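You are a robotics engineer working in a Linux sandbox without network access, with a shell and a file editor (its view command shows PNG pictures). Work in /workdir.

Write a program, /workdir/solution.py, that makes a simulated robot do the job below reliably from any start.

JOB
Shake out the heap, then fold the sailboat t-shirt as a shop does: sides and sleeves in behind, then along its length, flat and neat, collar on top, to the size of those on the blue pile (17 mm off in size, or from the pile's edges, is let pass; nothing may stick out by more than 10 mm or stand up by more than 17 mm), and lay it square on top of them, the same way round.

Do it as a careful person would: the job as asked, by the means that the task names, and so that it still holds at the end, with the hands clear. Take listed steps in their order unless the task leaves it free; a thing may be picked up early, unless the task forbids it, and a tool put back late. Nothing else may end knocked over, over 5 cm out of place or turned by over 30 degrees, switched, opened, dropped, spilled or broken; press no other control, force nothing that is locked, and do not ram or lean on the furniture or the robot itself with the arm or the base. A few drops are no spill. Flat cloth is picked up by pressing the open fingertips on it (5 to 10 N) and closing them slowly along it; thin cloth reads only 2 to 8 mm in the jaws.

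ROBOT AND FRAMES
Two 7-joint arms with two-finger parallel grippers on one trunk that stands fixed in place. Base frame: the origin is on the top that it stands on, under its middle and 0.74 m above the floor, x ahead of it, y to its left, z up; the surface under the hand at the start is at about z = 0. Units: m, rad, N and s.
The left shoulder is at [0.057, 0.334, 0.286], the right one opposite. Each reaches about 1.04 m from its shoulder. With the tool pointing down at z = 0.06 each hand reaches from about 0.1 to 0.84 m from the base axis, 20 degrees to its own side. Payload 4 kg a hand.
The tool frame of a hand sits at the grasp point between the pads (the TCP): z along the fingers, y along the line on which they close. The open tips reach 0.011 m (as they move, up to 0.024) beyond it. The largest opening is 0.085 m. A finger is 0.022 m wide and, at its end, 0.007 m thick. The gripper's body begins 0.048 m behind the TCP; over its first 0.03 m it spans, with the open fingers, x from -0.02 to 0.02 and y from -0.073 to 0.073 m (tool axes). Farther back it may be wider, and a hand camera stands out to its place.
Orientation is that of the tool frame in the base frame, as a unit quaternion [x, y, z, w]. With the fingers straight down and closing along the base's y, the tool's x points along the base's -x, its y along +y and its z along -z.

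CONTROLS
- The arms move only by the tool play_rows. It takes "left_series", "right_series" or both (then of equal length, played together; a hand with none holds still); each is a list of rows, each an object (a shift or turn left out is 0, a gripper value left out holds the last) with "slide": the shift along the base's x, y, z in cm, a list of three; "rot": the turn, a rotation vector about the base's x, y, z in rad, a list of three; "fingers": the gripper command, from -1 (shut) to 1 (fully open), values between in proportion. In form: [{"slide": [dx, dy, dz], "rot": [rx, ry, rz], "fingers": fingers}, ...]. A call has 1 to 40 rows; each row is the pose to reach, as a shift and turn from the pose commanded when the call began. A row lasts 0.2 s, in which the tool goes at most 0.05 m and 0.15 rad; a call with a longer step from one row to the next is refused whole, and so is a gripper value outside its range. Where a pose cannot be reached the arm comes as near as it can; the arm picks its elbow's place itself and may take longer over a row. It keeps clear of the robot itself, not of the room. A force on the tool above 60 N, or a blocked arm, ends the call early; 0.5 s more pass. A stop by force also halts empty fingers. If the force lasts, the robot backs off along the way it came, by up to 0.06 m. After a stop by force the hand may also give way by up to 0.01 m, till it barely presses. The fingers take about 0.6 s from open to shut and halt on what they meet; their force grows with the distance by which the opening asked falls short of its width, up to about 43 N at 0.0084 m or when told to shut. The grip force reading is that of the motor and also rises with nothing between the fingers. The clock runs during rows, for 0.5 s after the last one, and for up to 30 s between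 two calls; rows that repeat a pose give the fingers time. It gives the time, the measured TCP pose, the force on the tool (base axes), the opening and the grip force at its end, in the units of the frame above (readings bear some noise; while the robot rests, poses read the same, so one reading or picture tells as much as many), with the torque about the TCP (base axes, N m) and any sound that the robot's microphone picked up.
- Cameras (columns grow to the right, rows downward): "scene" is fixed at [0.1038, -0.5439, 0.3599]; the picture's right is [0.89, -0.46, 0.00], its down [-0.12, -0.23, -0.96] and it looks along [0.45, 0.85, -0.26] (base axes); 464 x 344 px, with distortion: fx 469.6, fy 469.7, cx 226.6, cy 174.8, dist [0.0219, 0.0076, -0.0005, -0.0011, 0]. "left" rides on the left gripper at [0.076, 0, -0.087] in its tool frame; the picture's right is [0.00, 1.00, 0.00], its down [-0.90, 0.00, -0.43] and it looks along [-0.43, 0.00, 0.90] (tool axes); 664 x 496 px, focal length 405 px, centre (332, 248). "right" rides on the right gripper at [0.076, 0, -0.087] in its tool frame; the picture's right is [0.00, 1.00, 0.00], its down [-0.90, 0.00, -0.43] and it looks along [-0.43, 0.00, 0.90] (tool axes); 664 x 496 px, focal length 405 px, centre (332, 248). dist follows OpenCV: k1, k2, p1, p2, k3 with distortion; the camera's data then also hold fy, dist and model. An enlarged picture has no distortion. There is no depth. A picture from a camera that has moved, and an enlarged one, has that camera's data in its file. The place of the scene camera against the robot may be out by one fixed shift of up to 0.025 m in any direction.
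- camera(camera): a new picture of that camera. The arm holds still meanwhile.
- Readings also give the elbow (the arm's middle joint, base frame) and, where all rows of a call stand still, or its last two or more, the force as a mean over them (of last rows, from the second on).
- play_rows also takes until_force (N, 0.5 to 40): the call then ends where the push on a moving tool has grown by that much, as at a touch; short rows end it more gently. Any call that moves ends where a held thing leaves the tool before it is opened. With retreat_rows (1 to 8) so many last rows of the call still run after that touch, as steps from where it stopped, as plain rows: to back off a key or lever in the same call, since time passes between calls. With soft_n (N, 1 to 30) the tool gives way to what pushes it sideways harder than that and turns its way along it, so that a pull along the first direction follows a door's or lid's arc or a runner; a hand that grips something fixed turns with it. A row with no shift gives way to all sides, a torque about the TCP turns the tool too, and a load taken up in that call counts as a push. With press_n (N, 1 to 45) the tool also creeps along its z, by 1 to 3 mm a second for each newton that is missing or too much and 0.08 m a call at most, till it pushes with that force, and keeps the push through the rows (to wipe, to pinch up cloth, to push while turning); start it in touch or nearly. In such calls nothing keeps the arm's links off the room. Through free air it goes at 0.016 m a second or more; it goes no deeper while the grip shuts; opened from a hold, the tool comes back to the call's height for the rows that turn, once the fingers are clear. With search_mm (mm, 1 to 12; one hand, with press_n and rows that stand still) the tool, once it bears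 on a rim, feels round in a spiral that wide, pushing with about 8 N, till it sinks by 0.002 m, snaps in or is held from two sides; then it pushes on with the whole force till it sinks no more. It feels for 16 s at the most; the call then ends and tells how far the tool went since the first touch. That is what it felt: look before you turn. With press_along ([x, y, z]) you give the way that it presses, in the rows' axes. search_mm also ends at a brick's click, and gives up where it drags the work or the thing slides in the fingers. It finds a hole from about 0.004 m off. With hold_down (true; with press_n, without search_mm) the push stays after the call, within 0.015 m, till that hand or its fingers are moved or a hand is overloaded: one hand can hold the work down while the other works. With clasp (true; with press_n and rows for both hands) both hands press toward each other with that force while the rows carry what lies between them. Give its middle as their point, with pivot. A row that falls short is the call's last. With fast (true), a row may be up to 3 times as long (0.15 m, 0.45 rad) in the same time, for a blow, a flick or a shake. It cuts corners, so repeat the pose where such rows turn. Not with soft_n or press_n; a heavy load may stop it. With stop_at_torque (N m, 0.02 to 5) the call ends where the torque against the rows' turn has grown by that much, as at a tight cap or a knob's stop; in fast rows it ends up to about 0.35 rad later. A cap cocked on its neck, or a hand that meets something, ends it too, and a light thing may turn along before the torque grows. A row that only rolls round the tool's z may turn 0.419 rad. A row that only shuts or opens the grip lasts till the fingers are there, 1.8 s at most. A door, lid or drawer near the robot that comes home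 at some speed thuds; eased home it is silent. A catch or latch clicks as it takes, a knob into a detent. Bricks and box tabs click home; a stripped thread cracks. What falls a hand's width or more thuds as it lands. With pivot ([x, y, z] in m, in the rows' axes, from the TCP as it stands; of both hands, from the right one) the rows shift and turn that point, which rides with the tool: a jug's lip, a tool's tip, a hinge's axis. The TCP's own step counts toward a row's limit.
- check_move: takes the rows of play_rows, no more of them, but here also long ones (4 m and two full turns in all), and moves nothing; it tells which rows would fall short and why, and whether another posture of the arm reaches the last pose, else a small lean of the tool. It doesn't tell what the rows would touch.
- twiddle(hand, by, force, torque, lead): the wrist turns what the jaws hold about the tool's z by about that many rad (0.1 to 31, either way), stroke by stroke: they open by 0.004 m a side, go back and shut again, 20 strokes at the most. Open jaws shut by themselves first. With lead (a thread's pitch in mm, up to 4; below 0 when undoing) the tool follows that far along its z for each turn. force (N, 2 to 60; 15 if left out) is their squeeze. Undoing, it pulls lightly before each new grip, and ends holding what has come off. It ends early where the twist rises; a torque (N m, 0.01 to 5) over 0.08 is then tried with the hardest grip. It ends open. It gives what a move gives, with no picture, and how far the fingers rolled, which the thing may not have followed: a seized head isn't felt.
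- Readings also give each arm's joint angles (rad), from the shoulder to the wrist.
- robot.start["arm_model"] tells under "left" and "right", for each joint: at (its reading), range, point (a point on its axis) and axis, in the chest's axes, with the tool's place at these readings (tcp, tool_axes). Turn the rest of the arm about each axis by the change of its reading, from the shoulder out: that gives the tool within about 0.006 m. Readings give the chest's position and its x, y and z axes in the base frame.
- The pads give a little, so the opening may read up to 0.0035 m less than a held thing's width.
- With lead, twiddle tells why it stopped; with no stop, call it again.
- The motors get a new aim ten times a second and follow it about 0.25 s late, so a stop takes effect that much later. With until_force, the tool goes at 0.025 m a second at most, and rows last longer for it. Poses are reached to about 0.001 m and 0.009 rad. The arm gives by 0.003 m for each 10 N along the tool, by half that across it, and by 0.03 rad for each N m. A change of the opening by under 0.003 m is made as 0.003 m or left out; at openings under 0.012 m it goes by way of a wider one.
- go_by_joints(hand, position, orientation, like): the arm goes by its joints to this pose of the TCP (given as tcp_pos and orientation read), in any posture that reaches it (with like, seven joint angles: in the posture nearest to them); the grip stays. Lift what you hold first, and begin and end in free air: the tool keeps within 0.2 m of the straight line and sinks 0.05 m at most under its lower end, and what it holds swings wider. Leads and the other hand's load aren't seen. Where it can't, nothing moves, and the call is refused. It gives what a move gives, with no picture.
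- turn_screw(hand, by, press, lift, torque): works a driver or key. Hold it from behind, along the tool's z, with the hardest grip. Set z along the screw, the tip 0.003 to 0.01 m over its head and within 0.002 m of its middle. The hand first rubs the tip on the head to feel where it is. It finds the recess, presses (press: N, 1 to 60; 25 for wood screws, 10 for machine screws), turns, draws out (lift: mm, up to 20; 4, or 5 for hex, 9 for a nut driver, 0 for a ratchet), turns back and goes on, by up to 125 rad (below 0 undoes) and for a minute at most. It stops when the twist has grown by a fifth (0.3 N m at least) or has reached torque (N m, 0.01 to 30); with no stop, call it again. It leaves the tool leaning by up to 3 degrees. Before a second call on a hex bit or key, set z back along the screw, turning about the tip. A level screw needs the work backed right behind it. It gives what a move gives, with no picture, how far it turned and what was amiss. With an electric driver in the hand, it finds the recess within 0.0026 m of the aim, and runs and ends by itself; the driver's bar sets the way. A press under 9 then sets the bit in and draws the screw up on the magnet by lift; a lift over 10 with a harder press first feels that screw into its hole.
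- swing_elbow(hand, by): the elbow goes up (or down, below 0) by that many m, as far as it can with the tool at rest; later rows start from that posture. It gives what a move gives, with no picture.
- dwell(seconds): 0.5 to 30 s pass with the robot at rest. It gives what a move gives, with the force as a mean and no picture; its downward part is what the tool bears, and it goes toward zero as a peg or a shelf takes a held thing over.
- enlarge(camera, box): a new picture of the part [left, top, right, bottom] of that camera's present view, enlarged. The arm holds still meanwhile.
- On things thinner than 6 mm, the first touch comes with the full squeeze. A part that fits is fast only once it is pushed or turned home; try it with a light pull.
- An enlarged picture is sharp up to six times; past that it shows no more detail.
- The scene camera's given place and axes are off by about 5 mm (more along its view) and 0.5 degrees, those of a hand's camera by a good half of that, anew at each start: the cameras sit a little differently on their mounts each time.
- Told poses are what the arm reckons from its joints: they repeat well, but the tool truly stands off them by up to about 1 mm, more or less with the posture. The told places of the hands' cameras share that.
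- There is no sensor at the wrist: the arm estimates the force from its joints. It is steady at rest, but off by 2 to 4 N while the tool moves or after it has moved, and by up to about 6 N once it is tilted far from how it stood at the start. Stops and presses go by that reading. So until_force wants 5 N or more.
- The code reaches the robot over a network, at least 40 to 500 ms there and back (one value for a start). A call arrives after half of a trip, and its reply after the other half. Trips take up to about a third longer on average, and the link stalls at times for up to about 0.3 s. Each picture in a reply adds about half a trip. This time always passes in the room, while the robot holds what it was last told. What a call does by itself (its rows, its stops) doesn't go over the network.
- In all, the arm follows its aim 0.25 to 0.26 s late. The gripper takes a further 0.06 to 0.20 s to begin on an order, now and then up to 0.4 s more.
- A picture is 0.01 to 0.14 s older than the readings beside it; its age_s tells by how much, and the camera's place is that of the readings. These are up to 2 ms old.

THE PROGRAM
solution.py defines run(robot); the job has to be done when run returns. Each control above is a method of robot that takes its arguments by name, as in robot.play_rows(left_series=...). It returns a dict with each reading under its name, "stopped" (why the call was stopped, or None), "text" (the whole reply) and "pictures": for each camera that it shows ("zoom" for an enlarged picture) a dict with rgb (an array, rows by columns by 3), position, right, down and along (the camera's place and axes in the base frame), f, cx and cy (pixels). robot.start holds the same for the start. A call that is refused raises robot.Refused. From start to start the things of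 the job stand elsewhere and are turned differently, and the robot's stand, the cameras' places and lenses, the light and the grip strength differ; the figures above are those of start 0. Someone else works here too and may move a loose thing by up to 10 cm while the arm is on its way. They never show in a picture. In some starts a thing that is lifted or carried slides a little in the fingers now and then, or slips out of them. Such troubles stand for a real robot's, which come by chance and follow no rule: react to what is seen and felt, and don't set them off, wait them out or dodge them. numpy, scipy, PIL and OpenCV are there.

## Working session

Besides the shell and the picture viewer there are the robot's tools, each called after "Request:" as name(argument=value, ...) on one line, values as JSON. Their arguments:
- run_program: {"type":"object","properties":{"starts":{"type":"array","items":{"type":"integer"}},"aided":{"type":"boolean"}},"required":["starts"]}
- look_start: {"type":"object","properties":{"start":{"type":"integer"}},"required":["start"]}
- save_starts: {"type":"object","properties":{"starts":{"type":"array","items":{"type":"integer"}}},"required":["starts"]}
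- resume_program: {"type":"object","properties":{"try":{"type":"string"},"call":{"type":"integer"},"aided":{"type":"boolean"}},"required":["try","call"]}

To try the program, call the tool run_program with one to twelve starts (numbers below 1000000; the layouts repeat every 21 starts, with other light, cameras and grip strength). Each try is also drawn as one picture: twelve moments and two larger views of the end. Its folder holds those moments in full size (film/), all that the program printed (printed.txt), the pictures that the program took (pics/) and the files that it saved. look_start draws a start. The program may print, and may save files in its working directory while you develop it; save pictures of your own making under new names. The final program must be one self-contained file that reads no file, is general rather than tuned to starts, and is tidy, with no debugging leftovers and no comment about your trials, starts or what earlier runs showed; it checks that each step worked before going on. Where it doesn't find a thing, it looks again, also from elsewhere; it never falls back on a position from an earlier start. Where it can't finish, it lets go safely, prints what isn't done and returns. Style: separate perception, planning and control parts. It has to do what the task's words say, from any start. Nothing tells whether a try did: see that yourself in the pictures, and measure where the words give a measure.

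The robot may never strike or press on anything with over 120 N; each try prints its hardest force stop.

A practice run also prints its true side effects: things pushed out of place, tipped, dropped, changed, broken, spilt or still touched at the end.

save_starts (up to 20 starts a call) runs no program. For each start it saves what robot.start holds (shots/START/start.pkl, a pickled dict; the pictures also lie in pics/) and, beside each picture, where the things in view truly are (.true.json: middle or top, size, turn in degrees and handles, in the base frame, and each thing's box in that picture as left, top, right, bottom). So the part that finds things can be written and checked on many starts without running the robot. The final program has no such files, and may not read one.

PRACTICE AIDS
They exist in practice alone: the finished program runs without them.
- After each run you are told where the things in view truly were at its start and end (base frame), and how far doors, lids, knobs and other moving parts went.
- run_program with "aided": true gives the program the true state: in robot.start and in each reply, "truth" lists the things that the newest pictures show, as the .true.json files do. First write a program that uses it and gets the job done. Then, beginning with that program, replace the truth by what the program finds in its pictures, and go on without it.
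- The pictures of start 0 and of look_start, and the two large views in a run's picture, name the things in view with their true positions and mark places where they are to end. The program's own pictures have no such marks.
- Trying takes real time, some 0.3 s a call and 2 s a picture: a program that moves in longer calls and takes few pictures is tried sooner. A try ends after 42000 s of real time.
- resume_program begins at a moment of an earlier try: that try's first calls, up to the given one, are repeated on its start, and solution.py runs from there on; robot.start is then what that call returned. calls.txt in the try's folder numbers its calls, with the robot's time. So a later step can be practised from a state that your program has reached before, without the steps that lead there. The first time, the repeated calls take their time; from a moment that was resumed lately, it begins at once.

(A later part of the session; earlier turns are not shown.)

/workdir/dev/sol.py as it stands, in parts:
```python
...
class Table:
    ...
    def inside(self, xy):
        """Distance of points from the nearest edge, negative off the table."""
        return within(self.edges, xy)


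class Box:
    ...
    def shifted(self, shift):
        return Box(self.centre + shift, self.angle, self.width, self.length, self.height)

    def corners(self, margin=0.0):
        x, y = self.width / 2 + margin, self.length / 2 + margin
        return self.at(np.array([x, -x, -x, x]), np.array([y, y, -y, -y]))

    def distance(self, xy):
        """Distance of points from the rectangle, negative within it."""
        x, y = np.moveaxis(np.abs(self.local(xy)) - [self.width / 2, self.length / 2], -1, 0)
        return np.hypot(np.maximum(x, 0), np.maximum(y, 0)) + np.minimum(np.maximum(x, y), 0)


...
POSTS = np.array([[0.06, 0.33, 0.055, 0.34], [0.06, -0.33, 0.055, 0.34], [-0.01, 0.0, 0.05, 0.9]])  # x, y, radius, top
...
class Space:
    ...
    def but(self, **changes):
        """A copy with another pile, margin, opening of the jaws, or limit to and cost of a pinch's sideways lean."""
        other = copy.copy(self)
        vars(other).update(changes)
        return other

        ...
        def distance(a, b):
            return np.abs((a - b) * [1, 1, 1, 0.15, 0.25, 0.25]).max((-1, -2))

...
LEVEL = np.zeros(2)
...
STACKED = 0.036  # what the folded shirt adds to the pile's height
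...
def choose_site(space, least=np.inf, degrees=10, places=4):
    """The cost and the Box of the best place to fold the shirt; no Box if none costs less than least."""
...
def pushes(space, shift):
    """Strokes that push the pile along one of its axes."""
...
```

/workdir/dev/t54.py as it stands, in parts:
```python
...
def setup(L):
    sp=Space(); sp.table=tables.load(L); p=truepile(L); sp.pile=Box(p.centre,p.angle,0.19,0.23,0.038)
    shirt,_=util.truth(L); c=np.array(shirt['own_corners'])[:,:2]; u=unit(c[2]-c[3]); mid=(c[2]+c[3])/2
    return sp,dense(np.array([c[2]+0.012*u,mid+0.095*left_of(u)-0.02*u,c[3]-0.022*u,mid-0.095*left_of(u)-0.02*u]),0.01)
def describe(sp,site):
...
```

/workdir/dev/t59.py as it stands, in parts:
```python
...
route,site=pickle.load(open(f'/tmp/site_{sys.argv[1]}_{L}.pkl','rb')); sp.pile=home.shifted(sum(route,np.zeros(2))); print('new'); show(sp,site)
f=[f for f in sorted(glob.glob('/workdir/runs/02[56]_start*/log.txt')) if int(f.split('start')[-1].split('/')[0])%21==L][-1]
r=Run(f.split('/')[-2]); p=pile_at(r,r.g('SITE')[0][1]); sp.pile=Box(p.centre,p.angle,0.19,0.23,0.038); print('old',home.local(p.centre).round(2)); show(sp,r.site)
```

```bash
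cd /workdir; sed -n 1,400p src/d_plan.py
```

```text
# ----------------------------------------------------------------------------
# Planning: the steps
#
# Places on the shirt are (x, y): from its middle line, and up from its hem.
# ----------------------------------------------------------------------------

BODY_OUTLINE = np.array([[0.161, 0.0], [0.158, 0.25], [0.16, 0.37], [0.125, 0.398], [0.052, 0.437]])
SLEEVE_OUTLINE = np.array([[0.2, 0.25], [0.232, 0.32], [0.19, 0.365]])
ON_TABLE, LAID = 0.004, 0.012
LEVEL = np.zeros(2)
INSET, SHAKE_OPENING = 0.024, 0.055
SKEWS = sorted(itertools.product((0.0, 0.7, -0.7, 1.5), repeat=2), key=lambda skews: np.abs(skews).sum())
FOLD_LINE = np.array([-0.015, -0.0095])  # against the pile's side, at hem and chest: the chest is to cover the rest
SKEW_TAKES = 0.013  # how much farther in the fold comes for each radian that the sleeve's grip is skewed
SLEEVE_BELOW_COLLAR = 0.127
# Grips for want of room: skew towards the collar, shift inwards, shift towards the collar, and drawback.
HEM_GRIPS = [(0.0, 0.0, 0.0, 0.0), (-0.6, 0.0, 0.0, 1.8), (0.6, 0.0, 0.0, 5.0), (-0.6, 0.0, 0.025, 6.0), (0.0, 0.0, 0.045, 14.0)]
SLEEVE_GRIPS = [(0.0, 0.0, 0.0, 0.0), (0.3, 0.0, 0.0, 1.5), (-0.3, 0.0, 0.009, 3.0), (0.6, 0.0, 0.0, 4.0),
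                (-0.6, 0.0, 0.018, 7.0), (0.0, 0.02, 0.0, 10.0), (0.6, 0.02, 0.0, 15.0), (-0.6, 0.02, 0.018, 19.0),
                (0.6, 0.04, 0.0, 28.0), (-0.6, 0.04, 0.018, 32.0)]
SLIDE_SLACK = 0.014  # how far the fingertips go before the shirt follows them over the table
FALLS_SHORT = 0.072  # what the bend and the pinch take off a flap that is folded over
SHOULDER_INSET = 0.031
PACKET_X, PACKET_INSET = 0.066, 0.026
# Grips at the fold: skew, limit to the sideways lean, share of the usual lean, and drawback.
PACKET_GRIPS = [(0.2, 0.15, 1, 0), (0.37, 0.15, 1, 2), (0.55, 0.15, 1, 6), (0.2, 0.4, 1, 7), (0.2, 0.15, 0.4, 9), (0.45, 0.4, 1, 12)]
PACKET_LEAN, PACKET_END_LEAN = 0.3, 0.4
PACKET_HANG, PACKET_RELEASE = 0.14, 0.021  # the hands' height over the table on the way, and over the pile at the end
PACKET_BEYOND = 0.008  # what the pinch takes off the packet's length until it is let go
NUDGE_AHEAD, NUDGE_SLACK = 0.058, 0.009  # where the fingers press, from the packet's middle; how far they go before it follows


class Lie:
    """An outline round the shirt, the way that leads from the end to open it by, and the height of what it lies on."""

    def __init__(self, outline, way, ground=0.0):
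        self.outline, self.way, self.ground = outline, way, ground


class Grip:
    """A pinch across the cloth's edge: where the fingers meet, and the direction that leads off the cloth."""

    def __init__(self, place, outward, lean=0.0, ground=0.0):
        self.place, self.outward = place, outward
        self.pose = pose(place, ground + ON_TABLE, bearing(outward) + np.pi / 2, lean * outward)


class Step:
    """What the hands do from first touch to lifting off again; Space.fit decides which hand takes which path.

    A step with a shake has it at that knot of its paths, and its fingers close from both sides.
    Otherwise the inner finger stays where it is and the outer one comes to it, so the hand sweeps inwards.
    The pinch may lean sideways by side_lean, at a cost, and has to catch cloth of at least that thickness;
    with none, the fingertips only press on the cloth and draw it along.
    """

    def __init__(self, grips, paths, opening, pace, shake=None, drawback=0.0, side_lean=0.6, lean_cost=0.0, thickness=0.0007):
        self.grips, self.opening, self.pace, self.shake, self.drawback = grips, opening, pace, shake, drawback
        self.side_lean, self.lean_cost, self.thickness = side_lean, lean_cost, thickness
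        self.sweep = 0.05 if shake else 0.5
        self.paths = [np.vstack([path, raised(path[-1], 0.05)]) for path in paths]
        for grip, path in zip(grips, self.paths):
            path[0, :2] += self.sweep * opening * grip.outward

    def pinch(self, grip, start):
        """The pose in which a hand that starts as given has shut, and its shift for each metre that the jaws are open."""
        lean = abs(start[4:] @ grip.outward)
        return np.r_[grip.place, start[2:]], np.r_[self.sweep * np.cos(lean) * grip.outward, np.sin(lean) / 2, 0, 0, 0]


def ranked(space, steps, wanted=1, limit=np.inf):
    """The best ways, below a limit, to do one of the steps: cost, step, move and each hand's grip."""
    found, known = [], {}
    for step in sorted(steps, key=lambda step: step.drawback):
        bound = found[wanted - 1][0] if len(found) >= wanted else limit
        if step.drawback > bound - 1:
            break
        manner = space.but(opening=step.opening, side_lean=step.side_lean, lean_cost=step.lean_cost)
        fits = manner.fit(step.paths, wanted, bound - step.drawback, known)
        found += [(cost + step.drawback, step, move, {hand: step.grips[k] for hand, k in order.items()})
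                  for cost, move, order in fits]
        found.sort(key=lambda option: option[0])
    return found[:wanted]


def least_cost(space, steps, limit):
    return min([limit] + [option[0] for option in ranked(space, steps, 1, limit)])


def ways_to_do(space, steps):
    """The ways to try in turn: the best ones, then those that keep more room."""
    for margin in (space.margin, space.margin + EXTRA_MARGIN):
        options = ranked(space.but(margin=margin), steps, 4)
        yield from (option[1:] for option in options if option[0] < options[0][0] + 20 and not space.is_risky(option[2]))


def on_shirt(body, x, y):
    return body.at(x, y - body.length / 2)


def carry_over(grips, stations, half, final_turns, lift):
    """Two paths that lift two grips and take them side by side through stations (middle, z, lean) of one direction.

    The first grip ends on the left of that direction; the fingers end closing along it, but for
    final_turns. The first station is knot 8.
    """
    first_middle, first_z, first_lean = stations[0]
    direction = unit(stations[-1][0] - first_middle)
    middle, span = (grips[0].place + grips[1].place) / 2, grips[0].place - grips[1].place
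    turn = wrap(bearing(left_of(direction)) - bearing(span))
    paths = []
    for side, grip, final_turn in zip((1, -1), grips, final_turns):
        heading = grip.pose[3]
        change = turn + wrap(2 * (bearing(direction) + np.pi / 2 + final_turn - heading - turn)) / 2
        knots = [grip.pose, pose(grip.place, lift, heading, grip.pose[4:] / 2)]
        for share in np.arange(1, 7) / 7:
            apart = np.linalg.norm(span) / 2 * (1 - share) + half * share
            place = middle + share * (first_middle - middle) + side * apart * along(bearing(span) + share * turn)
            lean = share * first_lean + max(0.0, 0.5 - share) * grip.pose[4:]
            knots.append(pose(place, lift + (first_z - lift) * share ** 0.5, heading + share * change, lean))
        knots += [pose(place + side * half * left_of(direction), z, heading + change, lean) for place, z, lean in stations]
        paths.append(np.array(knots))
    return paths


def lay_down(grips, half, end, direction, drop, opening, skews=(0.0, 0.0)):
    """Hangs the shirt from two grips, shakes it, and lays it down on a slope that ends at end."""
    run = drop + 0.02
    stations = [(end - 0.62 * run * direction, drop + 0.03, LEVEL)]
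    stations += [(end - share * run * direction, LAID + share * (drop - LAID), LEVEL) for share in np.linspace(1, 0, 5)]
    paths = carry_over(grips, stations, half, skews, grips[0].pose[2] + 0.076)
    return Step(grips, paths, opening, 0.045, shake=8, drawback=3 * np.abs(skews).sum())


def hem_lay(corners, print_way, site, skews=(0.0, 0.0)):
    """Takes the shirt by the corners of its hem, so that the print faces print_way, and lays it face down on a site."""
    corners = sorted(corners, key=lambda corner: -corner @ left_of(print_way))
    across = unit(corners[0] - corners[1])
    grips = [Grip(corner, rotated(left_of(across), skew)) for corner, skew in zip(corners, skews)]
    return lay_down(grips, 0.153, on_shirt(site, 0.0, 0.026), -site.up, 0.44, 0.04, skews)


def fold_over(grip, end, end_z, direction):
    """A path that goes up and down at about 45 degrees, so that the flap does not pull at the rest."""
    share = np.linspace(0, 1, 7)
    start_z, span = grip.pose[2], end - grip.place
    z = start_z + share * (end_z - start_z) + 0.88 * np.linalg.norm(span) * np.minimum(share, 1 - share)
    leans = np.outer(np.clip(1.25 * share, 0, 1), 0.4 * direction - grip.pose[4:]) + grip.pose[4:]
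    skew = wrap(bearing(grip.outward) - bearing(-direction))
    return np.column_stack([grip.place + np.outer(share, span), z, grip.pose[3] - 2 * skew * share, leans])


def side_holds(cloth, body, side, deeper):
    """Where to take a side of the shirt: at the corner of the hem, and at the sleeve."""
    out, inset = side * body.right, INSET + deeper
    hem = cloth.inside_edge(on_shirt(body, side * 0.13, 0.06), -body.up, 0.013)
    reach = min(side * body.local(cloth.inside_edge(hem - 0.03 * out, out, 0.0))[0], body.width / 2)
    sleeve = cloth.inside_edge(on_shirt(body, 0.0, body.length - SLEEVE_BELOW_COLLAR), out, inset)
    return body.at(side * (reach - inset), body.local(hem)[1]), sleeve


def fold_line(pile):
    """How far from the middle line a side is to be folded, at the hem and at the chest."""
    return pile.width / 2 + FOLD_LINE


def second_fold_line(cloth, body, folded, pile):
    """The same for the second side, so that it makes up for most of what the folded one lies off."""
    found = [np.median(cloth.reaches(body, folded, y + np.linspace(-0.03, 0.03, 7))) for y in (-0.16, 0.1)]
    return fold_line(pile) + np.clip(0.7 * (fold_line(pile) - found), -0.012, 0.012)


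def side_folds(holds, body, side, line, sleeve_z=0.018):
    """Ways to fold one side in over the back."""
    def variants(hold, choices, half, end_z, skew_takes):
        for skew, inwards, upwards, drawback in choices:
            grip = Grip(hold - inwards * side * body.right + upwards * body.up, rotated(side * body.right, side * skew))
            x, y = body.local(grip.place)
            end = body.at(2 * side * (half + skew_takes * abs(skew)) - x, y)
            yield grip, fold_over(grip, end, end_z, -side * body.right), drawback

    for pair in itertools.product(variants(holds[0], HEM_GRIPS, line[0], LAID, 0.0),
                                  variants(holds[1], SLEEVE_GRIPS, line[1], sleeve_z, SKEW_TAKES)):
        grips, paths, drawbacks = zip(*pair)
        yield Step(grips, paths, 0.036, 0.025, drawback=sum(drawbacks), lean_cost=12.0)


def slides(body, side, distance):
    """Ways to draw the shirt over the table towards its folded side, with the fingertips pressed on that side."""
    for skews in itertools.product((0.0, 0.8, -0.8, 1.57), repeat=2):
        grips = [Grip(on_shirt(body, side * 0.05, y), rotated(side * body.right, skew)) for y, skew in zip((0.05, 0.34), skews)]
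        shift = np.r_[side * (distance + SLIDE_SLACK) * body.right, 0, 0, 0, 0]
        yield Step(grips, [np.array([grip.pose, grip.pose + shift]) for grip in grips], 0.024, 0.01,
                   drawback=0.3 * np.abs(skews).sum(), thickness=None)


def tucks(cloth, tip, excess, outward):
    """Ways to bring in a tip that sticks out of a folded side by excess."""
    for skew in (0.0, 0.6, -0.6):
        grip = Grip(spot_near(cloth.mask, tip, 0.02), rotated(outward, skew))
        end = grip.place - max(2 * (excess - 0.02), excess + 0.01) * outward
        yield Step([grip], [fold_over(grip, end, 0.018, -outward)], 0.036, 0.02, drawback=3 * abs(skew))


def shoulders(cloth, strip):
    """The corners at the collar end when both sides are folded in, and how far that end has been pushed together."""
    corners = [corner_of(cloth, 1.7 * side * strip.right + strip.up, 0.0) for side in (1, -1)]
    return corners, strip.length / 2 - strip.local(cloth.outline)[:, 1].max()


def length_folds(corners, slack, strip, pile, deeper=0.0):
    """Ways to fold the collar end over the hem, so that it is as long as the pile."""
    line = strip.length / 2 - pile.length - (FALLS_SHORT + slack) / 2
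    for drawback, skew in ((0.0, 0.6), (2.0, 0.3), (5.0, 0.9), (6.0, 0.0)):
        holds = [corner - (SHOULDER_INSET + deeper) * rotated(strip.up, -side * max(skew, 0.55))
                 for corner, side in zip(corners, (1, -1))]
        grips = [Grip(place, rotated(strip.up, -side * skew), 0.1) for place, side in zip(holds, (1, -1))]
        x, y = strip.local(np.array(holds)).T
        ends = strip.at(x - x.mean() / 2, 2 * line - y)
        paths = [fold_over(grip, end, 0.014, -strip.up) for grip, end in zip(grips, ends)]
        yield Step(grips, paths, SHOULDER_INSET + 0.02, 0.03, drawback=drawback)


def fold_holds(cloth, packet, inset):
    """Where to take the folded shirt: at the fold."""
    return [cloth.inside_edge(packet.at(side * PACKET_X, 0.0), -packet.up, inset) for side in (1, -1)]


def stackings(holds, inset, packet, pile):
    """Ways to lift the packet by holds inset from its fold and draw it onto the pile, on an arc over the collar end."""
    brink = pile.at(0.0, pile.length / 2)
    x, y = packet.local(np.array(holds)).T
    ends = pile.at(x, (y - y.mean() - pile.length) / 2 + inset - PACKET_BEYOND)
    far = (brink - ends.mean(0)) @ pile.up
    share = np.linspace(0, 1, 6)
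    angles = (1 - share) * np.pi / 2 + share * PACKET_RELEASE / far
    radii = (1 - share) * (PACKET_HANG - pile.height) + share * far
    for (skew, side_lean, lean, drawback), (run_up, haste) in itertools.product(PACKET_GRIPS, ((0.12, 0), (0.05, 2))):
        grips = [Grip(place, rotated(-packet.up, side * skew), lean * PACKET_LEAN) for place, side in zip(holds, (1, -1))]
        tilt = -lean * PACKET_END_LEAN * pile.up
        stations = [(brink + run_up * pile.up, PACKET_HANG, tilt / 2)]
        stations += [(brink - radius * np.cos(angle) * pile.up, pile.height + radius * np.sin(angle), tilt * (1 + part) / 2)
                     for angle, radius, part in zip(angles, radii, share)]
        paths = carry_over(grips, stations, PACKET_X, (skew, -skew), PACKET_HANG / 2)
        for path, end in zip(paths, ends):
            path[2:, :2] += np.outer(np.minimum(np.arange(1, len(path) - 1) / 7, 1), end - path[-1, :2])
        yield Step(grips, paths, PACKET_INSET + 0.028, 0.03, drawback=drawback + haste, side_lean=side_lean, thickness=0.002)


def strokes(space, way, path, leans):
    """Ways for one open hand, leant back from a way, to follow a path, the best first: cost and move.

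    After its second pose the path may touch the pile.
    """
    options = []
    for hand, lean in itertools.product(HANDS, leans):
        paths = np.array([path + np.r_[0, 0, 0, halves * np.pi, -lean * way] for halves in range(-2, 3)])
        room = np.minimum(space.room(hand, paths[:, :2].reshape(-1, 6))[0].reshape(len(paths), -1).min(1),
                          space.but(pile=None).room(hand, paths[:, 2:].reshape(-1, 6))[0].reshape(len(paths), -1).min(1))
        best, room = paths[room.argmax()], room.max()
        if room > -0.02:
            room = min(room, space.aside(hand, best)[1] - ARM_ROOM)
        options.append((shortage(room) + 200 * max(0.0, 0.025 - room) + 8 * abs(lean - leans[0]), {hand: best}))
    return sorted(options, key=lambda option: option[0])


def nudges(space, stack):
    """Strokes that draw the shirt square on the pile, with the fingertips pressed on the part that is to lead."""
    pile, middle = space.pile, space.pile.at(*stack.offset)
    way = unit(pile.centre - middle)
    start = pose(middle + NUDGE_AHEAD * way, pile.height + 0.003, bearing(way))
    distance = min(np.linalg.norm(stack.offset), 0.026) + NUDGE_SLACK
    end = start + np.r_[distance * way, 0.0, np.clip(-2 * stack.skew, -0.2, 0.2), 0.0, 0.0]
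    path = np.array([raised(start, 0.06), start, end, raised(end, 0.04)])
    return [option for option in strokes(space, way, path, (0.0, 0.15, -0.15, 0.3, -0.3, 0.5)) if option[0] < 20]


def pats(places, height):
    """Paths that bring the fingertips down on one or two places."""
    heading = bearing(places[-1] - places[0])
    return [np.array([pose(place, height + rise, heading) for rise in (0.04, 0.0)]) for place in places]


# ----------------------------------------------------------------------------
# Planning: where on the table to work
# ----------------------------------------------------------------------------

def dense(polygon, spacing=0.04):
    return np.concatenate([np.linspace(a, b, int(np.linalg.norm(b - a) / spacing) + 2)[:-1]
                           for a, b in zip(polygon, np.roll(polygon, -1, 0))])


def mirrored(half):
    return np.vstack([half, (half * [-1, 1])[::-1]])


# Outlines round the flat shirt's middle, each with the clearance it wants and the cost of each metre lacking.
FLAT_SHIRT = [(dense(mirrored(BODY_OUTLINE)) - [0.0, SHIRT_LENGTH / 2], 0.025, 600),
              (mirrored(SLEEVE_OUTLINE) - [0.0, SHIRT_LENGTH / 2], 0.015, 300)]
ROOMY = 32.0  # a site that costs no more is good enough
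SLIDE_DRAWBACK, HARDER_SIDE = 4.0, 0.5
STACKED = 0.036  # what the folded shirt adds to the pile's height


def clearance(space, xy):
    """How far points on the table are from its edges, the walls, the pile and the robot."""
    posts = (np.linalg.norm(xy[..., None, :] - POSTS[:, :2], axis=-1) - POSTS[:, 2]).min(-1)
    return np.min([space.pile.distance(xy) - 0.011, space.table.inside(xy), space.from_walls(xy) - 0.01,
                   posts - 0.02, xy[..., 0] - 0.08], axis=0)


def clear_places(space, shapes, angle, most):
    """A few places, well apart, for the origin of shapes (points, clearance wanted, weight), each with its cost."""
    grid = np.mgrid[0.1:0.85:0.01, -0.6:0.6:0.01].reshape(2, -1).T
    grid = grid[clearance(space, grid) > 0.08]
    frame, cost = Box(LEVEL, angle, 0, 0), np.linalg.norm(grid - HANDY_PLACE, axis=1)
    for points, wanted, weight in shapes:
        cost += weight * np.clip(wanted - clearance(space, grid[:, None] + frame.at(*points.T)).min(1), 0, None)
    places = []
    for k in np.argsort(cost):
        if len(places) == most or cost[k] > cost.min() + 6:
            break
        if all(np.linalg.norm(grid[k] - place) > 0.03 for _, place in places):
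            places.append((cost[k], grid[k]))
    return places


def side_task(body, side, pile):
    """The steps to choose from for folding in a side of a shirt that is yet to be seen."""
    return side_folds(on_shirt(body, side * np.array([0.137, 0.19]), np.array([0.013, 0.315])), body, side, fold_line(pile))


def last_tasks(body, pile):
    """The same for folding it along its length, and for taking it to the pile."""
    packet = Box(on_shirt(body, 0.0, 0.085), body.angle + np.pi, pile.width, pile.length)
    holds = [packet.at(side * PACKET_X, PACKET_INSET - pile.length / 2) for side in (1, -1)]
    return [length_folds([on_shirt(body, side * 0.085, 0.417) for side in (1, -1)], 0.0, body, pile),
            stackings(holds, PACKET_INSET, packet, pile)]


def effort(space, tasks, limit=np.inf):
    """How awkward the tasks are for the arms; the count stops at limit."""
    total = 0.0
    for steps in tasks:
        if total < limit:
            total += least_cost(space.but(margin=SITE_MARGIN), steps, limit - total)
    return total


def site_effort(space, body, limit):
    """The same for all that is done on a site; the harder side counts less, as the shirt can be drawn away from it."""
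    lay = hem_lay([on_shirt(body, side * 0.153, 0.008) for side in (1, -1)], -body.up, body)
    lay.paths = [path[lay.shake:] for path in lay.paths]
    total = effort(space, [[lay], *last_tasks(body, space.pile)], limit)
    sides = [effort(space, [side_task(body, side, space.pile)], (limit - total) / HARDER_SIDE) for side in (1, -1)]
    return total + min(sides) + HARDER_SIDE * max(sides) if total < limit else total


def choose_site(space, least=np.inf, degrees=10, places=4):
    """The cost and the Box of the best place to fold the shirt; no Box if none costs less than least."""
    sites = [(cost, Box(place, angle, SHIRT_WIDTH, SHIRT_LENGTH)) for angle in np.radians(np.arange(0, 360, degrees))
             for cost, place in clear_places(space, FLAT_SHIRT, angle, places)]
    best = None
    for cost, site in sorted(sites, key=lambda item: item[0]):
        if cost + 8 > least:
            break
        cost += site_effort(space, site, least - cost)
        if cost < least - 0.01:
            least, best = cost, site
    return least, best


def easier_side(space, body):
    return min((-1, 1), key=lambda side: effort(space, [side_task(body, side, space.pile)]))


def slide_distance(space, body, folded):
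    """How far to draw the shirt towards its folded side, to give the hands room for the rest."""
    def cost(distance):
        there = body.shifted(folded * distance * body.right)
        tasks = [side_task(there, -folded, space.pile), *last_tasks(there, space.pile)]
        cramped = max(0.0, 0.02 - clearance(space, on_shirt(there, folded * 0.095, np.linspace(0.05, 0.4, 8))).min())
        if distance:
            return SLIDE_DRAWBACK + 600 * cramped + effort(space, [slides(body, folded, distance), *tasks])
        return effort(space, tasks)

    return min((0.0, 0.04, 0.07, 0.1), key=cost)


def pushes(space, shift):
    """Strokes that push the pile along one of its axes."""
    way = unit(shift)
    touch = space.pile.centre - (np.max((space.pile.corners() - space.pile.centre) @ way) + 0.008) * way
    high, low = space.pile.height + 0.045, -0.005
    places = [(touch - 0.03 * way, high), (touch - 0.03 * way, low), (touch + shift / 2, low), (touch + shift, low),
              (touch + shift - 0.02 * way, low), (touch + shift - 0.02 * way, high)]
    return strokes(space, way, np.array([pose(place, z, bearing(way)) for place, z in places]), (0.3, 0.15, 0.0, 0.5))
```

View /workdir/view/a.png

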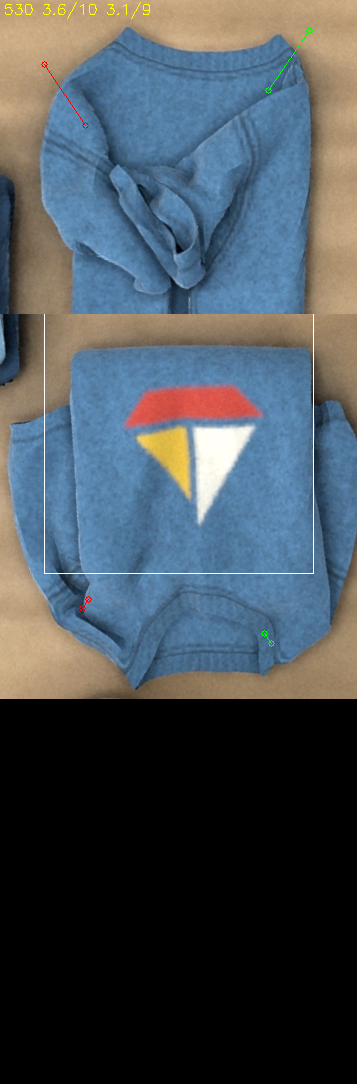

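```bash
cd /workdir; grep -n "def side_edge" -A16 src/b_perception.py; grep -n "def corner_of" -A12 src/b_perception.py; grep -n "def lies_flat" -A14 src/b_perception.py;  grep -H "^EDGE" runs/02[4-7]*/log.txt keep/022*/log.txt 2>/dev/null | awk '{ if ($4>0.011) print }' | sed 's/.*start//; s/\/log.txt//' | cut -c1-120
```

```text
427:def side_edge(cloth, body, side, half):
428-    """Of a folded side: its least reach, and the point that sticks out most beyond half or its own line, and how far."""
429-    heights = np.linspace(-0.19, 0.15, 18)
430-    reaches = cloth.reaches(body, side, heights)
431-    slope, offset = stats.theilslopes(reaches, heights, method="joint")[:2]
432-    x, y = body.local(cloth.outline).T
433-    excess = side * x - np.minimum(half, offset + slope * y)
434-    return reaches.min(), cloth.outline[excess.argmax()], excess.max()
435-
436-
437-class Stack:
438-    """The shirt on the pile, from two views: how far its edges lie beyond the pile's, and how high its parts stand."""
439-
440-    def __init__(self, views, table, pile):
441-        cloths = [Cloth(view, table, pile, pile.height + 0.017) for view in views]
442-        self.cloth = cloths[0]
443-        if not self.cloth.found:
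365:def corner_of(cloth, direction, inset):
366-    """The point of the cloth that lies farthest in a direction, moved inwards by inset."""
367-    reach = cloth.outline @ unit(direction)
368-    return cloth.outline[reach > reach.max() - 0.002].mean(0) - inset * unit(direction)
369-
370-
371-def rear_corners(cloth, way):
372-    """The corners of the cloth's rear edge, seen along a way; of a strip that runs that way, those of a long side."""
373-    across = left_of(way)
374-    if np.ptp(cloth.outline @ across) < 0.75 * SHIRT_WIDTH < 0.7 * np.ptp(cloth.outline @ way):
375-        way, across = across * np.sign(across @ (cloth.centre - HANDY_PLACE)), way
376-    return [corner_of(cloth, side * across - way, 0.0) for side in (1, -1)]
377-
419:def lies_flat(cloth, body):
420-    """Whether the silhouette is that of the whole body, with the collar in the middle."""
421-    tops = [cloth.edge(body.at(x, 0.0), body.up) - body.length / 2 for x in (-0.11, 0.11)]
422-    chest = [cloth.reaches(body, side, (0.0, 0.06, 0.12)).min() for side in (1, -1)]
423-    return (abs(body.width - SHIRT_WIDTH) < 0.02 and abs(body.length - SHIRT_LENGTH) < 0.022
424-            and min(tops) > -0.06 and abs(tops[0] - tops[1]) < 0.022 and min(chest) > 0.14)
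425-
426-
427-def side_edge(cloth, body, side, half):
428-    """Of a folded side: its least reach, and the point that sticks out most beyond half or its own line, and how far."""
429-    heights = np.linspace(-0.19, 0.15, 18)
430-    reaches = cloth.reaches(body, side, heights)
431-    slope, offset = stats.theilslopes(reaches, heights, method="joint")[:2]
432-    x, y = body.local(cloth.outline).T
433-    excess = side * x - np.minimum(half, offset + slope * y)
470:EDGE -1 0.064 0.017 [0.068 0.069 0.065 0.081 0.093 0.102 0.108]
475:EDGE 1 0.085 0.017 [0.095 0.1   0.097 0.092 0.088 0.086 0.092]
521:EDGE 1 0.087 0.012 [0.087 0.089 0.092 0.094 0.093 0.094 0.098]
523:EDGE -1 0.053 0.013 [0.075 0.073 0.069 0.062 0.053 0.053 0.059]
526:EDGE -1 0.059 0.012 [0.068 0.062 0.069 0.077 0.079 0.083 0.083]
530:EDGE -1 0.078 0.019 [0.078 0.081 0.082 0.082 0.082 0.101 0.099]
536:EDGE 1 0.078 0.014 [0.078 0.083 0.085 0.092 0.092 0.095 0.101]
```

```bash
cd /workdir/dev; cat v22.py | head -30; ls /tmp/site_* | head -30; sed -n 1,140p ../src/c_space.py
```

```text
from t54 import *
import glob,cv2,re
ims=[]
def draw(L):
    sp,heap=setup(L); S=430; im=np.full((int(1.0*S),int(1.3*S),3),255,'u1')
    P=lambda p:np.round(np.c_[(0.65-np.atleast_2d(p)[:,1])*S,(0.92-np.atleast_2d(p)[:,0])*S]).astype('i4')
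    line=lambda p,c,w=1,cl=True:cv2.polylines(im,[P(np.array(p))],cl,c,w,cv2.LINE_AA)
    line(sp.table.corners,(0,140,200),2)
    for w in sp.table.walls: line([w[:2]*w[2]+left_of(w[:2]),w[:2]*w[2]-left_of(w[:2])],(0,0,0),3,False)
    for p in POSTS: cv2.circle(im,tuple(P(p[:2])[0].tolist()),int(p[2]*S),(90,90,90),-1)
    def pile(b,c): line(b.corners(),c,2); line([b.at(-0.04,0.115),b.at(0,0.08),b.at(0.04,0.115)],c,2,False)
    pile(sp.pile,(200,150,100)); line(heap,(180,180,180))
    sh=np.vstack([BODY_OUTLINE[:2],SLEEVE_OUTLINE,BODY_OUTLINE[3:]])
    try:
        route,site=pickle.load(open(f'/tmp/site_{sys.argv[1]}_{L}.pkl','rb')); pile(sp.pile.shifted(sum(route,np.zeros(2))),(0,0,255)); line(on_shirt(site,*mirrored(sh).T),(0,0,255))
    except Exception: pass
    f=[f for f in sorted(glob.glob('/workdir/runs/02[56]_start*/log.txt')) if int(f.split('start')[-1].split('/')[0])%21==L][-1]
    from runview import Run,pile_at
    r=Run(f.split('/')[-2]); line(on_shirt(r.site,*mirrored(sh).T),(0,160,0)); pile(pile_at(r,r.g('SITE')[0][1]),(0,160,0))
    cv2.putText(im,f'L{L}',(5,20),0,0.7,(0,0,0),2); return im
ims=[draw(int(L)) for L in sys.argv[2:]]; ims+=[ims[0]*0]*(-len(ims)%3)
cv2.imwrite('../view/a.png',np.vstack([np.hstack(ims[i:i+3]) for i in range(0,len(ims),3)]))
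/tmp/site_a_0.pkl
/tmp/site_a_1.pkl
/tmp/site_a_10.pkl
/tmp/site_a_16.pkl
/tmp/site_a_19.pkl
/tmp/site_a_20.pkl
/tmp/site_a_5.pkl
/tmp/site_a_6.pkl
/tmp/site_b_10.pkl
/tmp/site_b_16.pkl
/tmp/site_n_10.pkl
/tmp/site_n_5.pkl


# ----------------------------------------------------------------------------
# Planning: free space, ways through it, and places to look from
#
# A path is an array of poses; a move is a dict of equally long paths by hand.
# ----------------------------------------------------------------------------

POSTS = np.array([[0.06, 0.33, 0.055, 0.34], [0.06, -0.33, 0.055, 0.34], [-0.01, 0.0, 0.05, 0.9]])  # x, y, radius, top
UNSEEN_WALLS = np.array([[1.0, 0.0, 0.53], [0.0, 1.0, 0.52], [0.0, -1.0, 0.52]])  # allowed for until the table is known
MARGIN, SITE_MARGIN, EXTRA_MARGIN = 0.012, 0.02, 0.023
ARM_ROOM = 0.03  # between a working arm and a waiting one
OVERLAP = 0.04  # seen from above; with more, one arm passes over the other
EXTRA_LEANS = np.array([np.zeros(2)] + [r * along(a) for r in (0.2, 0.4, 0.6, 0.85) for a in np.arange(8) * np.pi / 4])
BASELINE = 0.11
SIGHT_TILT = 0.26  # from the fingers to the middle of what the hand camera sees past them


def raised(poses, dz):
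    return poses + np.array([0, 0, dz, 0, 0, 0])


def turned(poses, angle):
    return poses + np.array([0, 0, 0, angle, 0, 0])


def in_steps(move, step, turn):
    """The move cut into rows no longer than step (m) and turn (rad), and each row's place along the old paths."""
    counts = 1
    for path in move.values():
        change = np.diff(path, axis=0)
        angles = np.abs(change[:, 3]) + np.linalg.norm(change[:, 4:], axis=1)
        lengths = np.linalg.norm(change[:, :3], axis=1) + TCP_TO_TIP * np.linalg.norm(change[:, 4:], axis=1)
        counts = np.maximum(counts, np.ceil(np.maximum(lengths / step, angles / turn)).astype(int))
    places = np.concatenate([k + np.arange(1, n + 1) / n for k, n in enumerate(counts)])
    knots = np.arange(len(counts) + 1)
    return {hand: np.column_stack([np.interp(places, knots, column) for column in np.transpose(path)])
            for hand, path in move.items()}, places


def arm_gap(one, other):
    """The room between two arms' balls, pose by pose."""
    (a, a_radii), (b, b_radii) = one, other
    gaps = -2 * a @ b.transpose(0, 2, 1)
    gaps += np.einsum("nkx,nkx->nk", a, a)[:, :, None]
    gaps += np.einsum("nkx,nkx->nk", b, b)[:, None] + 1e-12
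    return (np.sqrt(gaps) - np.add.outer(a_radii, b_radii)).reshape(len(gaps), -1).min(1)


def gap_from_above(*arms):
    """The same as it looks from above."""
    return arm_gap(*((centres[..., :2], radii) for centres, radii in arms))


def crossing(move):
    """How far the right hand gets to the left of the left one."""
    return np.max(move["right"][:, 1] - move["left"][:, 1]) if len(move) == 2 else 0.0


def shortage(room):
    """The cost of having next to no room."""
    return 1500 * max(0.0, 0.003 - room)


class Space:
    """Tells how much room the arms have among the table, the walls, the pile and the robot itself."""

    def __init__(self):
        self.table = None
        self.pile = None
        self.margin = MARGIN
        self.opening, self.side_lean, self.lean_cost = FULL_OPENING, 0.6, 0.0

    def but(self, **changes):
        """A copy with another pile, margin, opening of the jaws, or limit to and cost of a pinch's sideways lean."""
        other = copy.copy(self)
        vars(other).update(changes)
        return other

    def from_walls(self, xy):
        return within(self.table.walls if self.table else UNSEEN_WALLS, xy)

    def room(self, hand, poses):
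        """Room to spare at each pose (negative where it won't do), and the arm's balls."""
        arm = Postures(hand, poses)
        centres, radii = arm.balls(self.opening)
        n = len(HAND_BALLS)
        places, sizes = centres.transpose(1, 0, 2).copy(), radii[:, None]
        x, y, z = np.moveaxis(places[:n], -1, 0)
        walls = self.from_walls(places) - sizes
        room = [arm.slack[None], z[3:] - sizes[3:n] + 0.01, walls[:n] + 0.005, walls[n + 2:] - 0.06]
        room += [np.maximum(np.sqrt((x - px) ** 2 + (y - py) ** 2) - radius, z - top) - sizes[:n] for px, py, radius, top in POSTS]
        if self.table is not None:
            room.append(self.table.inside(places[:n]) + 0.08)
        if self.pile is not None:
            room.append(np.maximum(self.pile.distance(places[1:n]), z[1:] - self.pile.height + 0.01) - sizes[1:n])
        return np.vstack(room).min(0), (centres, radii)

    def is_risky(self, move):
        """Whether a hand on its path would surely touch a wall, or the arms could get entangled."""
        balls = (Postures(hand, path).balls() for hand, path in move.items())
        return (any((self.from_walls(centres) - radii)[:, :len(HAND_BALLS)].min() < -0.018 for centres, radii in balls)
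                or crossing(move) > 0.22)

    def pair_room(self, pairs):
        """Room to spare with both hands at each pair of poses."""
        (left, left_balls), (right, right_balls) = (self.room(hand, pairs[:, k]) for k, hand in enumerate(HANDS))
        return np.min([left, right, arm_gap(left_balls, right_balls)], axis=0)

    def leaned(self, hand, path, beside=None):
        """The path leant as little as gives the arm room (beside another arm's balls): cost, path, room, balls."""
        count, kinds = len(path), len(EXTRA_LEANS)
        extra = np.tile(EXTRA_LEANS, (count, 1, 1))
        extra[0] = np.outer(np.linspace(-1, 1, kinds), self.side_lean * along(path[0, 3]))  # both fingertips have to touch
        options = path[:, None] + np.pad(extra, ((0, 0), (0, 0), (4, 0)))
        room, (centres, radii) = self.room(hand, options.reshape(-1, 6))
        if beside is not None:
            room = np.minimum(room, arm_gap((centres, radii), (np.repeat(beside[0], kinds, 0), beside[1])))
        room = room.reshape(count, kinds)
        low = np.clip(1.3 - path[:, 2:3] / 0.15, 0.2, 1.0)
        cost = 300 * np.clip(self.margin - room, 0, None) + 2 * low * (extra ** 2).sum(-1)
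        total, back = cost[0] + self.lean_cost * (extra[0] ** 2).sum(-1), []
        for k in range(1, count):
            ways = total[:, None] + 2 * ((extra[k - 1][:, None] - extra[k]) ** 2).sum(-1)
            back.append(ways.argmin(0))
            total = ways.min(0) + cost[k]
        picks = [int(total.argmin())]
        for step in back[::-1]:
            picks.insert(0, step[picks[0]])
        chosen = np.arange(count), picks
        return total.min(), options[chosen], room[chosen].min(), (centres.reshape(count, kinds, -1, 3)[chosen], radii)

    def ways_round(self, hand, path):
        """The path with the gripper put round either way (it grips alike after a half turn), leant to fit."""
        roll = Postures(hand, path).roll
        middle = np.round(-(roll.max() + roll.min()) / 2 / np.pi)
        options = []
        for halves in (middle - 1, middle, middle + 1):
            farthest = np.abs(roll + halves * np.pi).max()
            if farthest < 3.7 or halves == middle:
```

```bash
cd /workdir/dev; cp /tmp/site_n_5.pkl /tmp/site_a_5.pkl; ./py v22.py a 5 16 20 19 6 1
```

```text
(no output)
```

View /workdir/view/a.png

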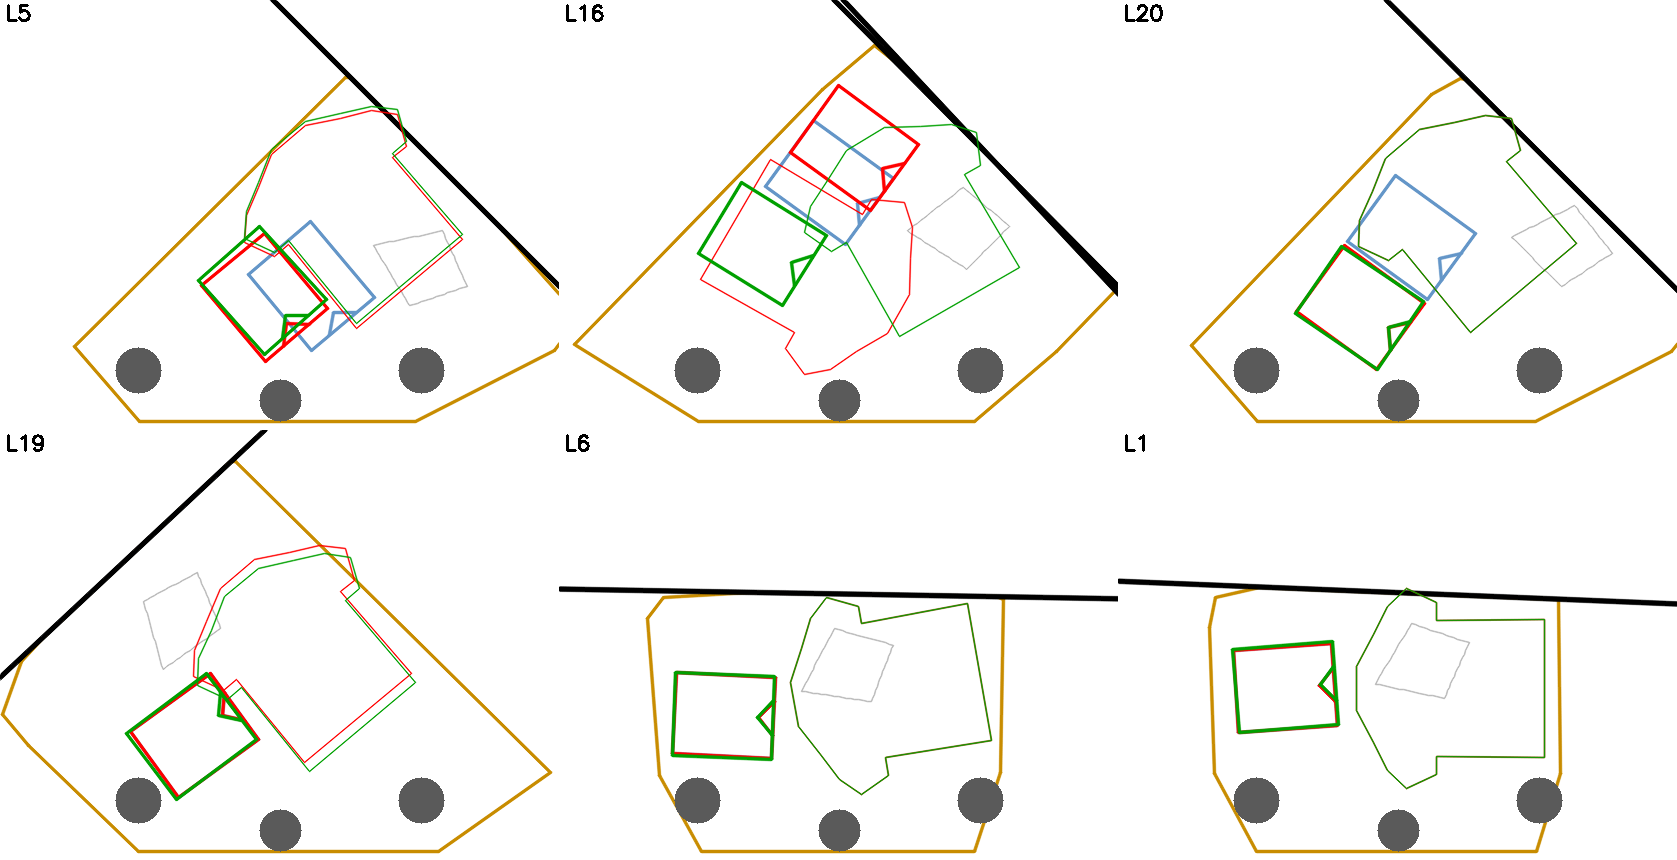

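```bash
cd /workdir/dev; cat > t62.py <<'E'
import sys,time,numpy as np,sol,t54
from sol import *
L=int(sys.argv[1]); sp,heap=t54.setup(L); home=sp.pile
def leg(start,shift):
    pile,moved=home.shifted(start),home.shifted(start+shift)
    ov=max(0.0,-sp.table.inside(moved.corners()).min()); post=(moved.distance(POSTS[:,:2])-POSTS[:,2]).min(); moved.height+=STACKED
    return '(ov%.2f post%.2f go%.0f back%.0f)'%(ov,post,pushes(sp.but(pile=pile),shift)[0][0],pushes(sp.but(pile=moved),-shift)[0][0])
for a,b in eval(sys.argv[2]):
    A,B=a*home.right,b*home.up; s2=sp.but(pile=home.shifted(A+B))
    t=time.time(); keep=sol.last_tasks; sol.last_tasks=lambda *x:keep(*x)[:1]
    c,site=choose_site(s2,90,20,3); sol.last_tasks=keep
    print(a,b,'up first',leg(LEVEL,B) if b else '',leg(B,A),'| cost %.0f'%c,*(() if site is None else (site.centre.round(2),round(np.degrees(site.angle)),t54.describe(s2,site))),round(time.time()-t),flush=True)
E
(timeout 280 ./py t62.py 5 "[(0.1,-0.05),(0.15,-0.1),(0.15,-0.15),(0.2,-0.15),(0.1,-0.15)]" > /tmp/a5.txt 2>&1 &); timeout 280 ./py t62.py 16 "[(0.2,-0.05),(0.25,-0.05),(0.3,-0.05),(0.3,0),(0.25,0)]"; sleep 10; cat /tmp/a5.txt
```

```text
0.2 -0.05 up first (ov0.01 post0.34 go0 back6) (ov0.00 post0.18 go2 back54) | cost 54 [ 0.45 -0.15] 220  lay 3.2 +1:0.4(in0 sk-0.0 ln0.0|-0.0 0.0) slide 0.04 -1:6.5(in0 sk0.0 ln0.0|0.6 0.2) len 2.3 stk 139.3 17
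0.25 -0.05 up first (ov0.01 post0.34 go0 back6) (ov0.00 post0.13 go2 back55) | cost 19 [ 0.46 -0.09] 220  lay 3.0 +1:0.3(in0 sk-0.0 ln0.0|-0.0 0.0) slide 0.0 -1:8.0(in0 sk0.0 ln0.1|0.6 0.2) len 4.8 stk 121.7 10
0.3 -0.05 up first (ov0.01 post0.34 go0 back6) (ov0.00 post0.08 go5 back76) | cost 17 [ 0.43 -0.1 ] 40  lay 1.2 -1:1.0(in0 sk0.0 ln0.0|0.0 0.1) slide 0.1 +1:1.1(in0 sk-0.0 ln0.0|-0.0 0.1) len 7.4 stk 6.1 18
0.3 0 up first  (ov0.00 post0.08 go0 back119) | cost 17 [ 0.43 -0.1 ] 40  lay 1.2 -1:1.0(in0 sk0.0 ln0.0|0.0 0.1) slide 0.07 +1:1.1(in0 sk-0.0 ln0.0|-0.0 0.1) len 9.6 stk 9.4 24
0.25 0 up first  (ov0.00 post0.13 go0 back61) | cost 35 [ 0.41 -0.14] 220  lay 16.4 +1:0.4(in0 sk-0.0 ln0.0|-0.0 0.0) slide 0.0 -1:8.1(in0 sk0.0 ln0.0|0.6 0.2) len 3.0 stk 155.6 14
0.1 -0.05 up first (ov0.00 post0.11 go5 back0) (ov0.00 post0.05 go0 back5) | cost 74 [ 0.41 -0.19] 40  lay 1.2 -1:25.8(in0 sk0.0 ln0.0|0.0 0.3) slide 0.07 +1:8.0(in0 sk0.6 ln0.3|-0.0 0.1) len 6.6 stk 5.9 17
0.15 -0.1 up first (ov0.00 post0.14 go5 back1) (ov0.00 post0.09 go0 back55) | cost 50 [ 0.39 -0.17] 220  lay 20.5 +1:0.4(in0 sk-0.0 ln0.0|-0.0 0.0) slide 0.07 -1:0.4(in0 sk0.0 ln0.0|0.0 0.0) len 4.7 stk 172.4 13
0.15 -0.15 up first (ov0.00 post0.18 go5 back4) (ov0.00 post0.13 go0 back61) | cost 44 [ 0.38 -0.17] 220  lay 19.8 +1:0.4(in0 sk-0.0 ln0.1|-0.0 0.0) slide 0.1 -1:0.4(in0 sk0.0 ln0.0|0.0 0.0) len 4.9 stk 153.7 12
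0.2 -0.15 up first (ov0.00 post0.18 go5 back4) (ov0.00 post0.08 go2 back94) | cost 34 [ 0.38 -0.16] 40  lay 0.8 -1:3.6(in0 sk0.0 ln0.0|0.0 0.3) slide 0.1 +1:3.6(in0 sk-0.0 ln0.0|-0.0 0.3) len 10.3 stk 7.8 22
0.1 -0.15 up first (ov0.00 post0.18 go5 back4) (ov0.00 post0.14 go0 back11) | cost 68 [ 0.41 -0.19] 220  lay 14.0 +1:2.6(in0 sk-0.0 ln0.1|-0.6 0.1) slide 0.07 -1:1.4(in0 sk0.0 ln0.0|0.0 0.2) len 7.1 stk 156.6 14
```

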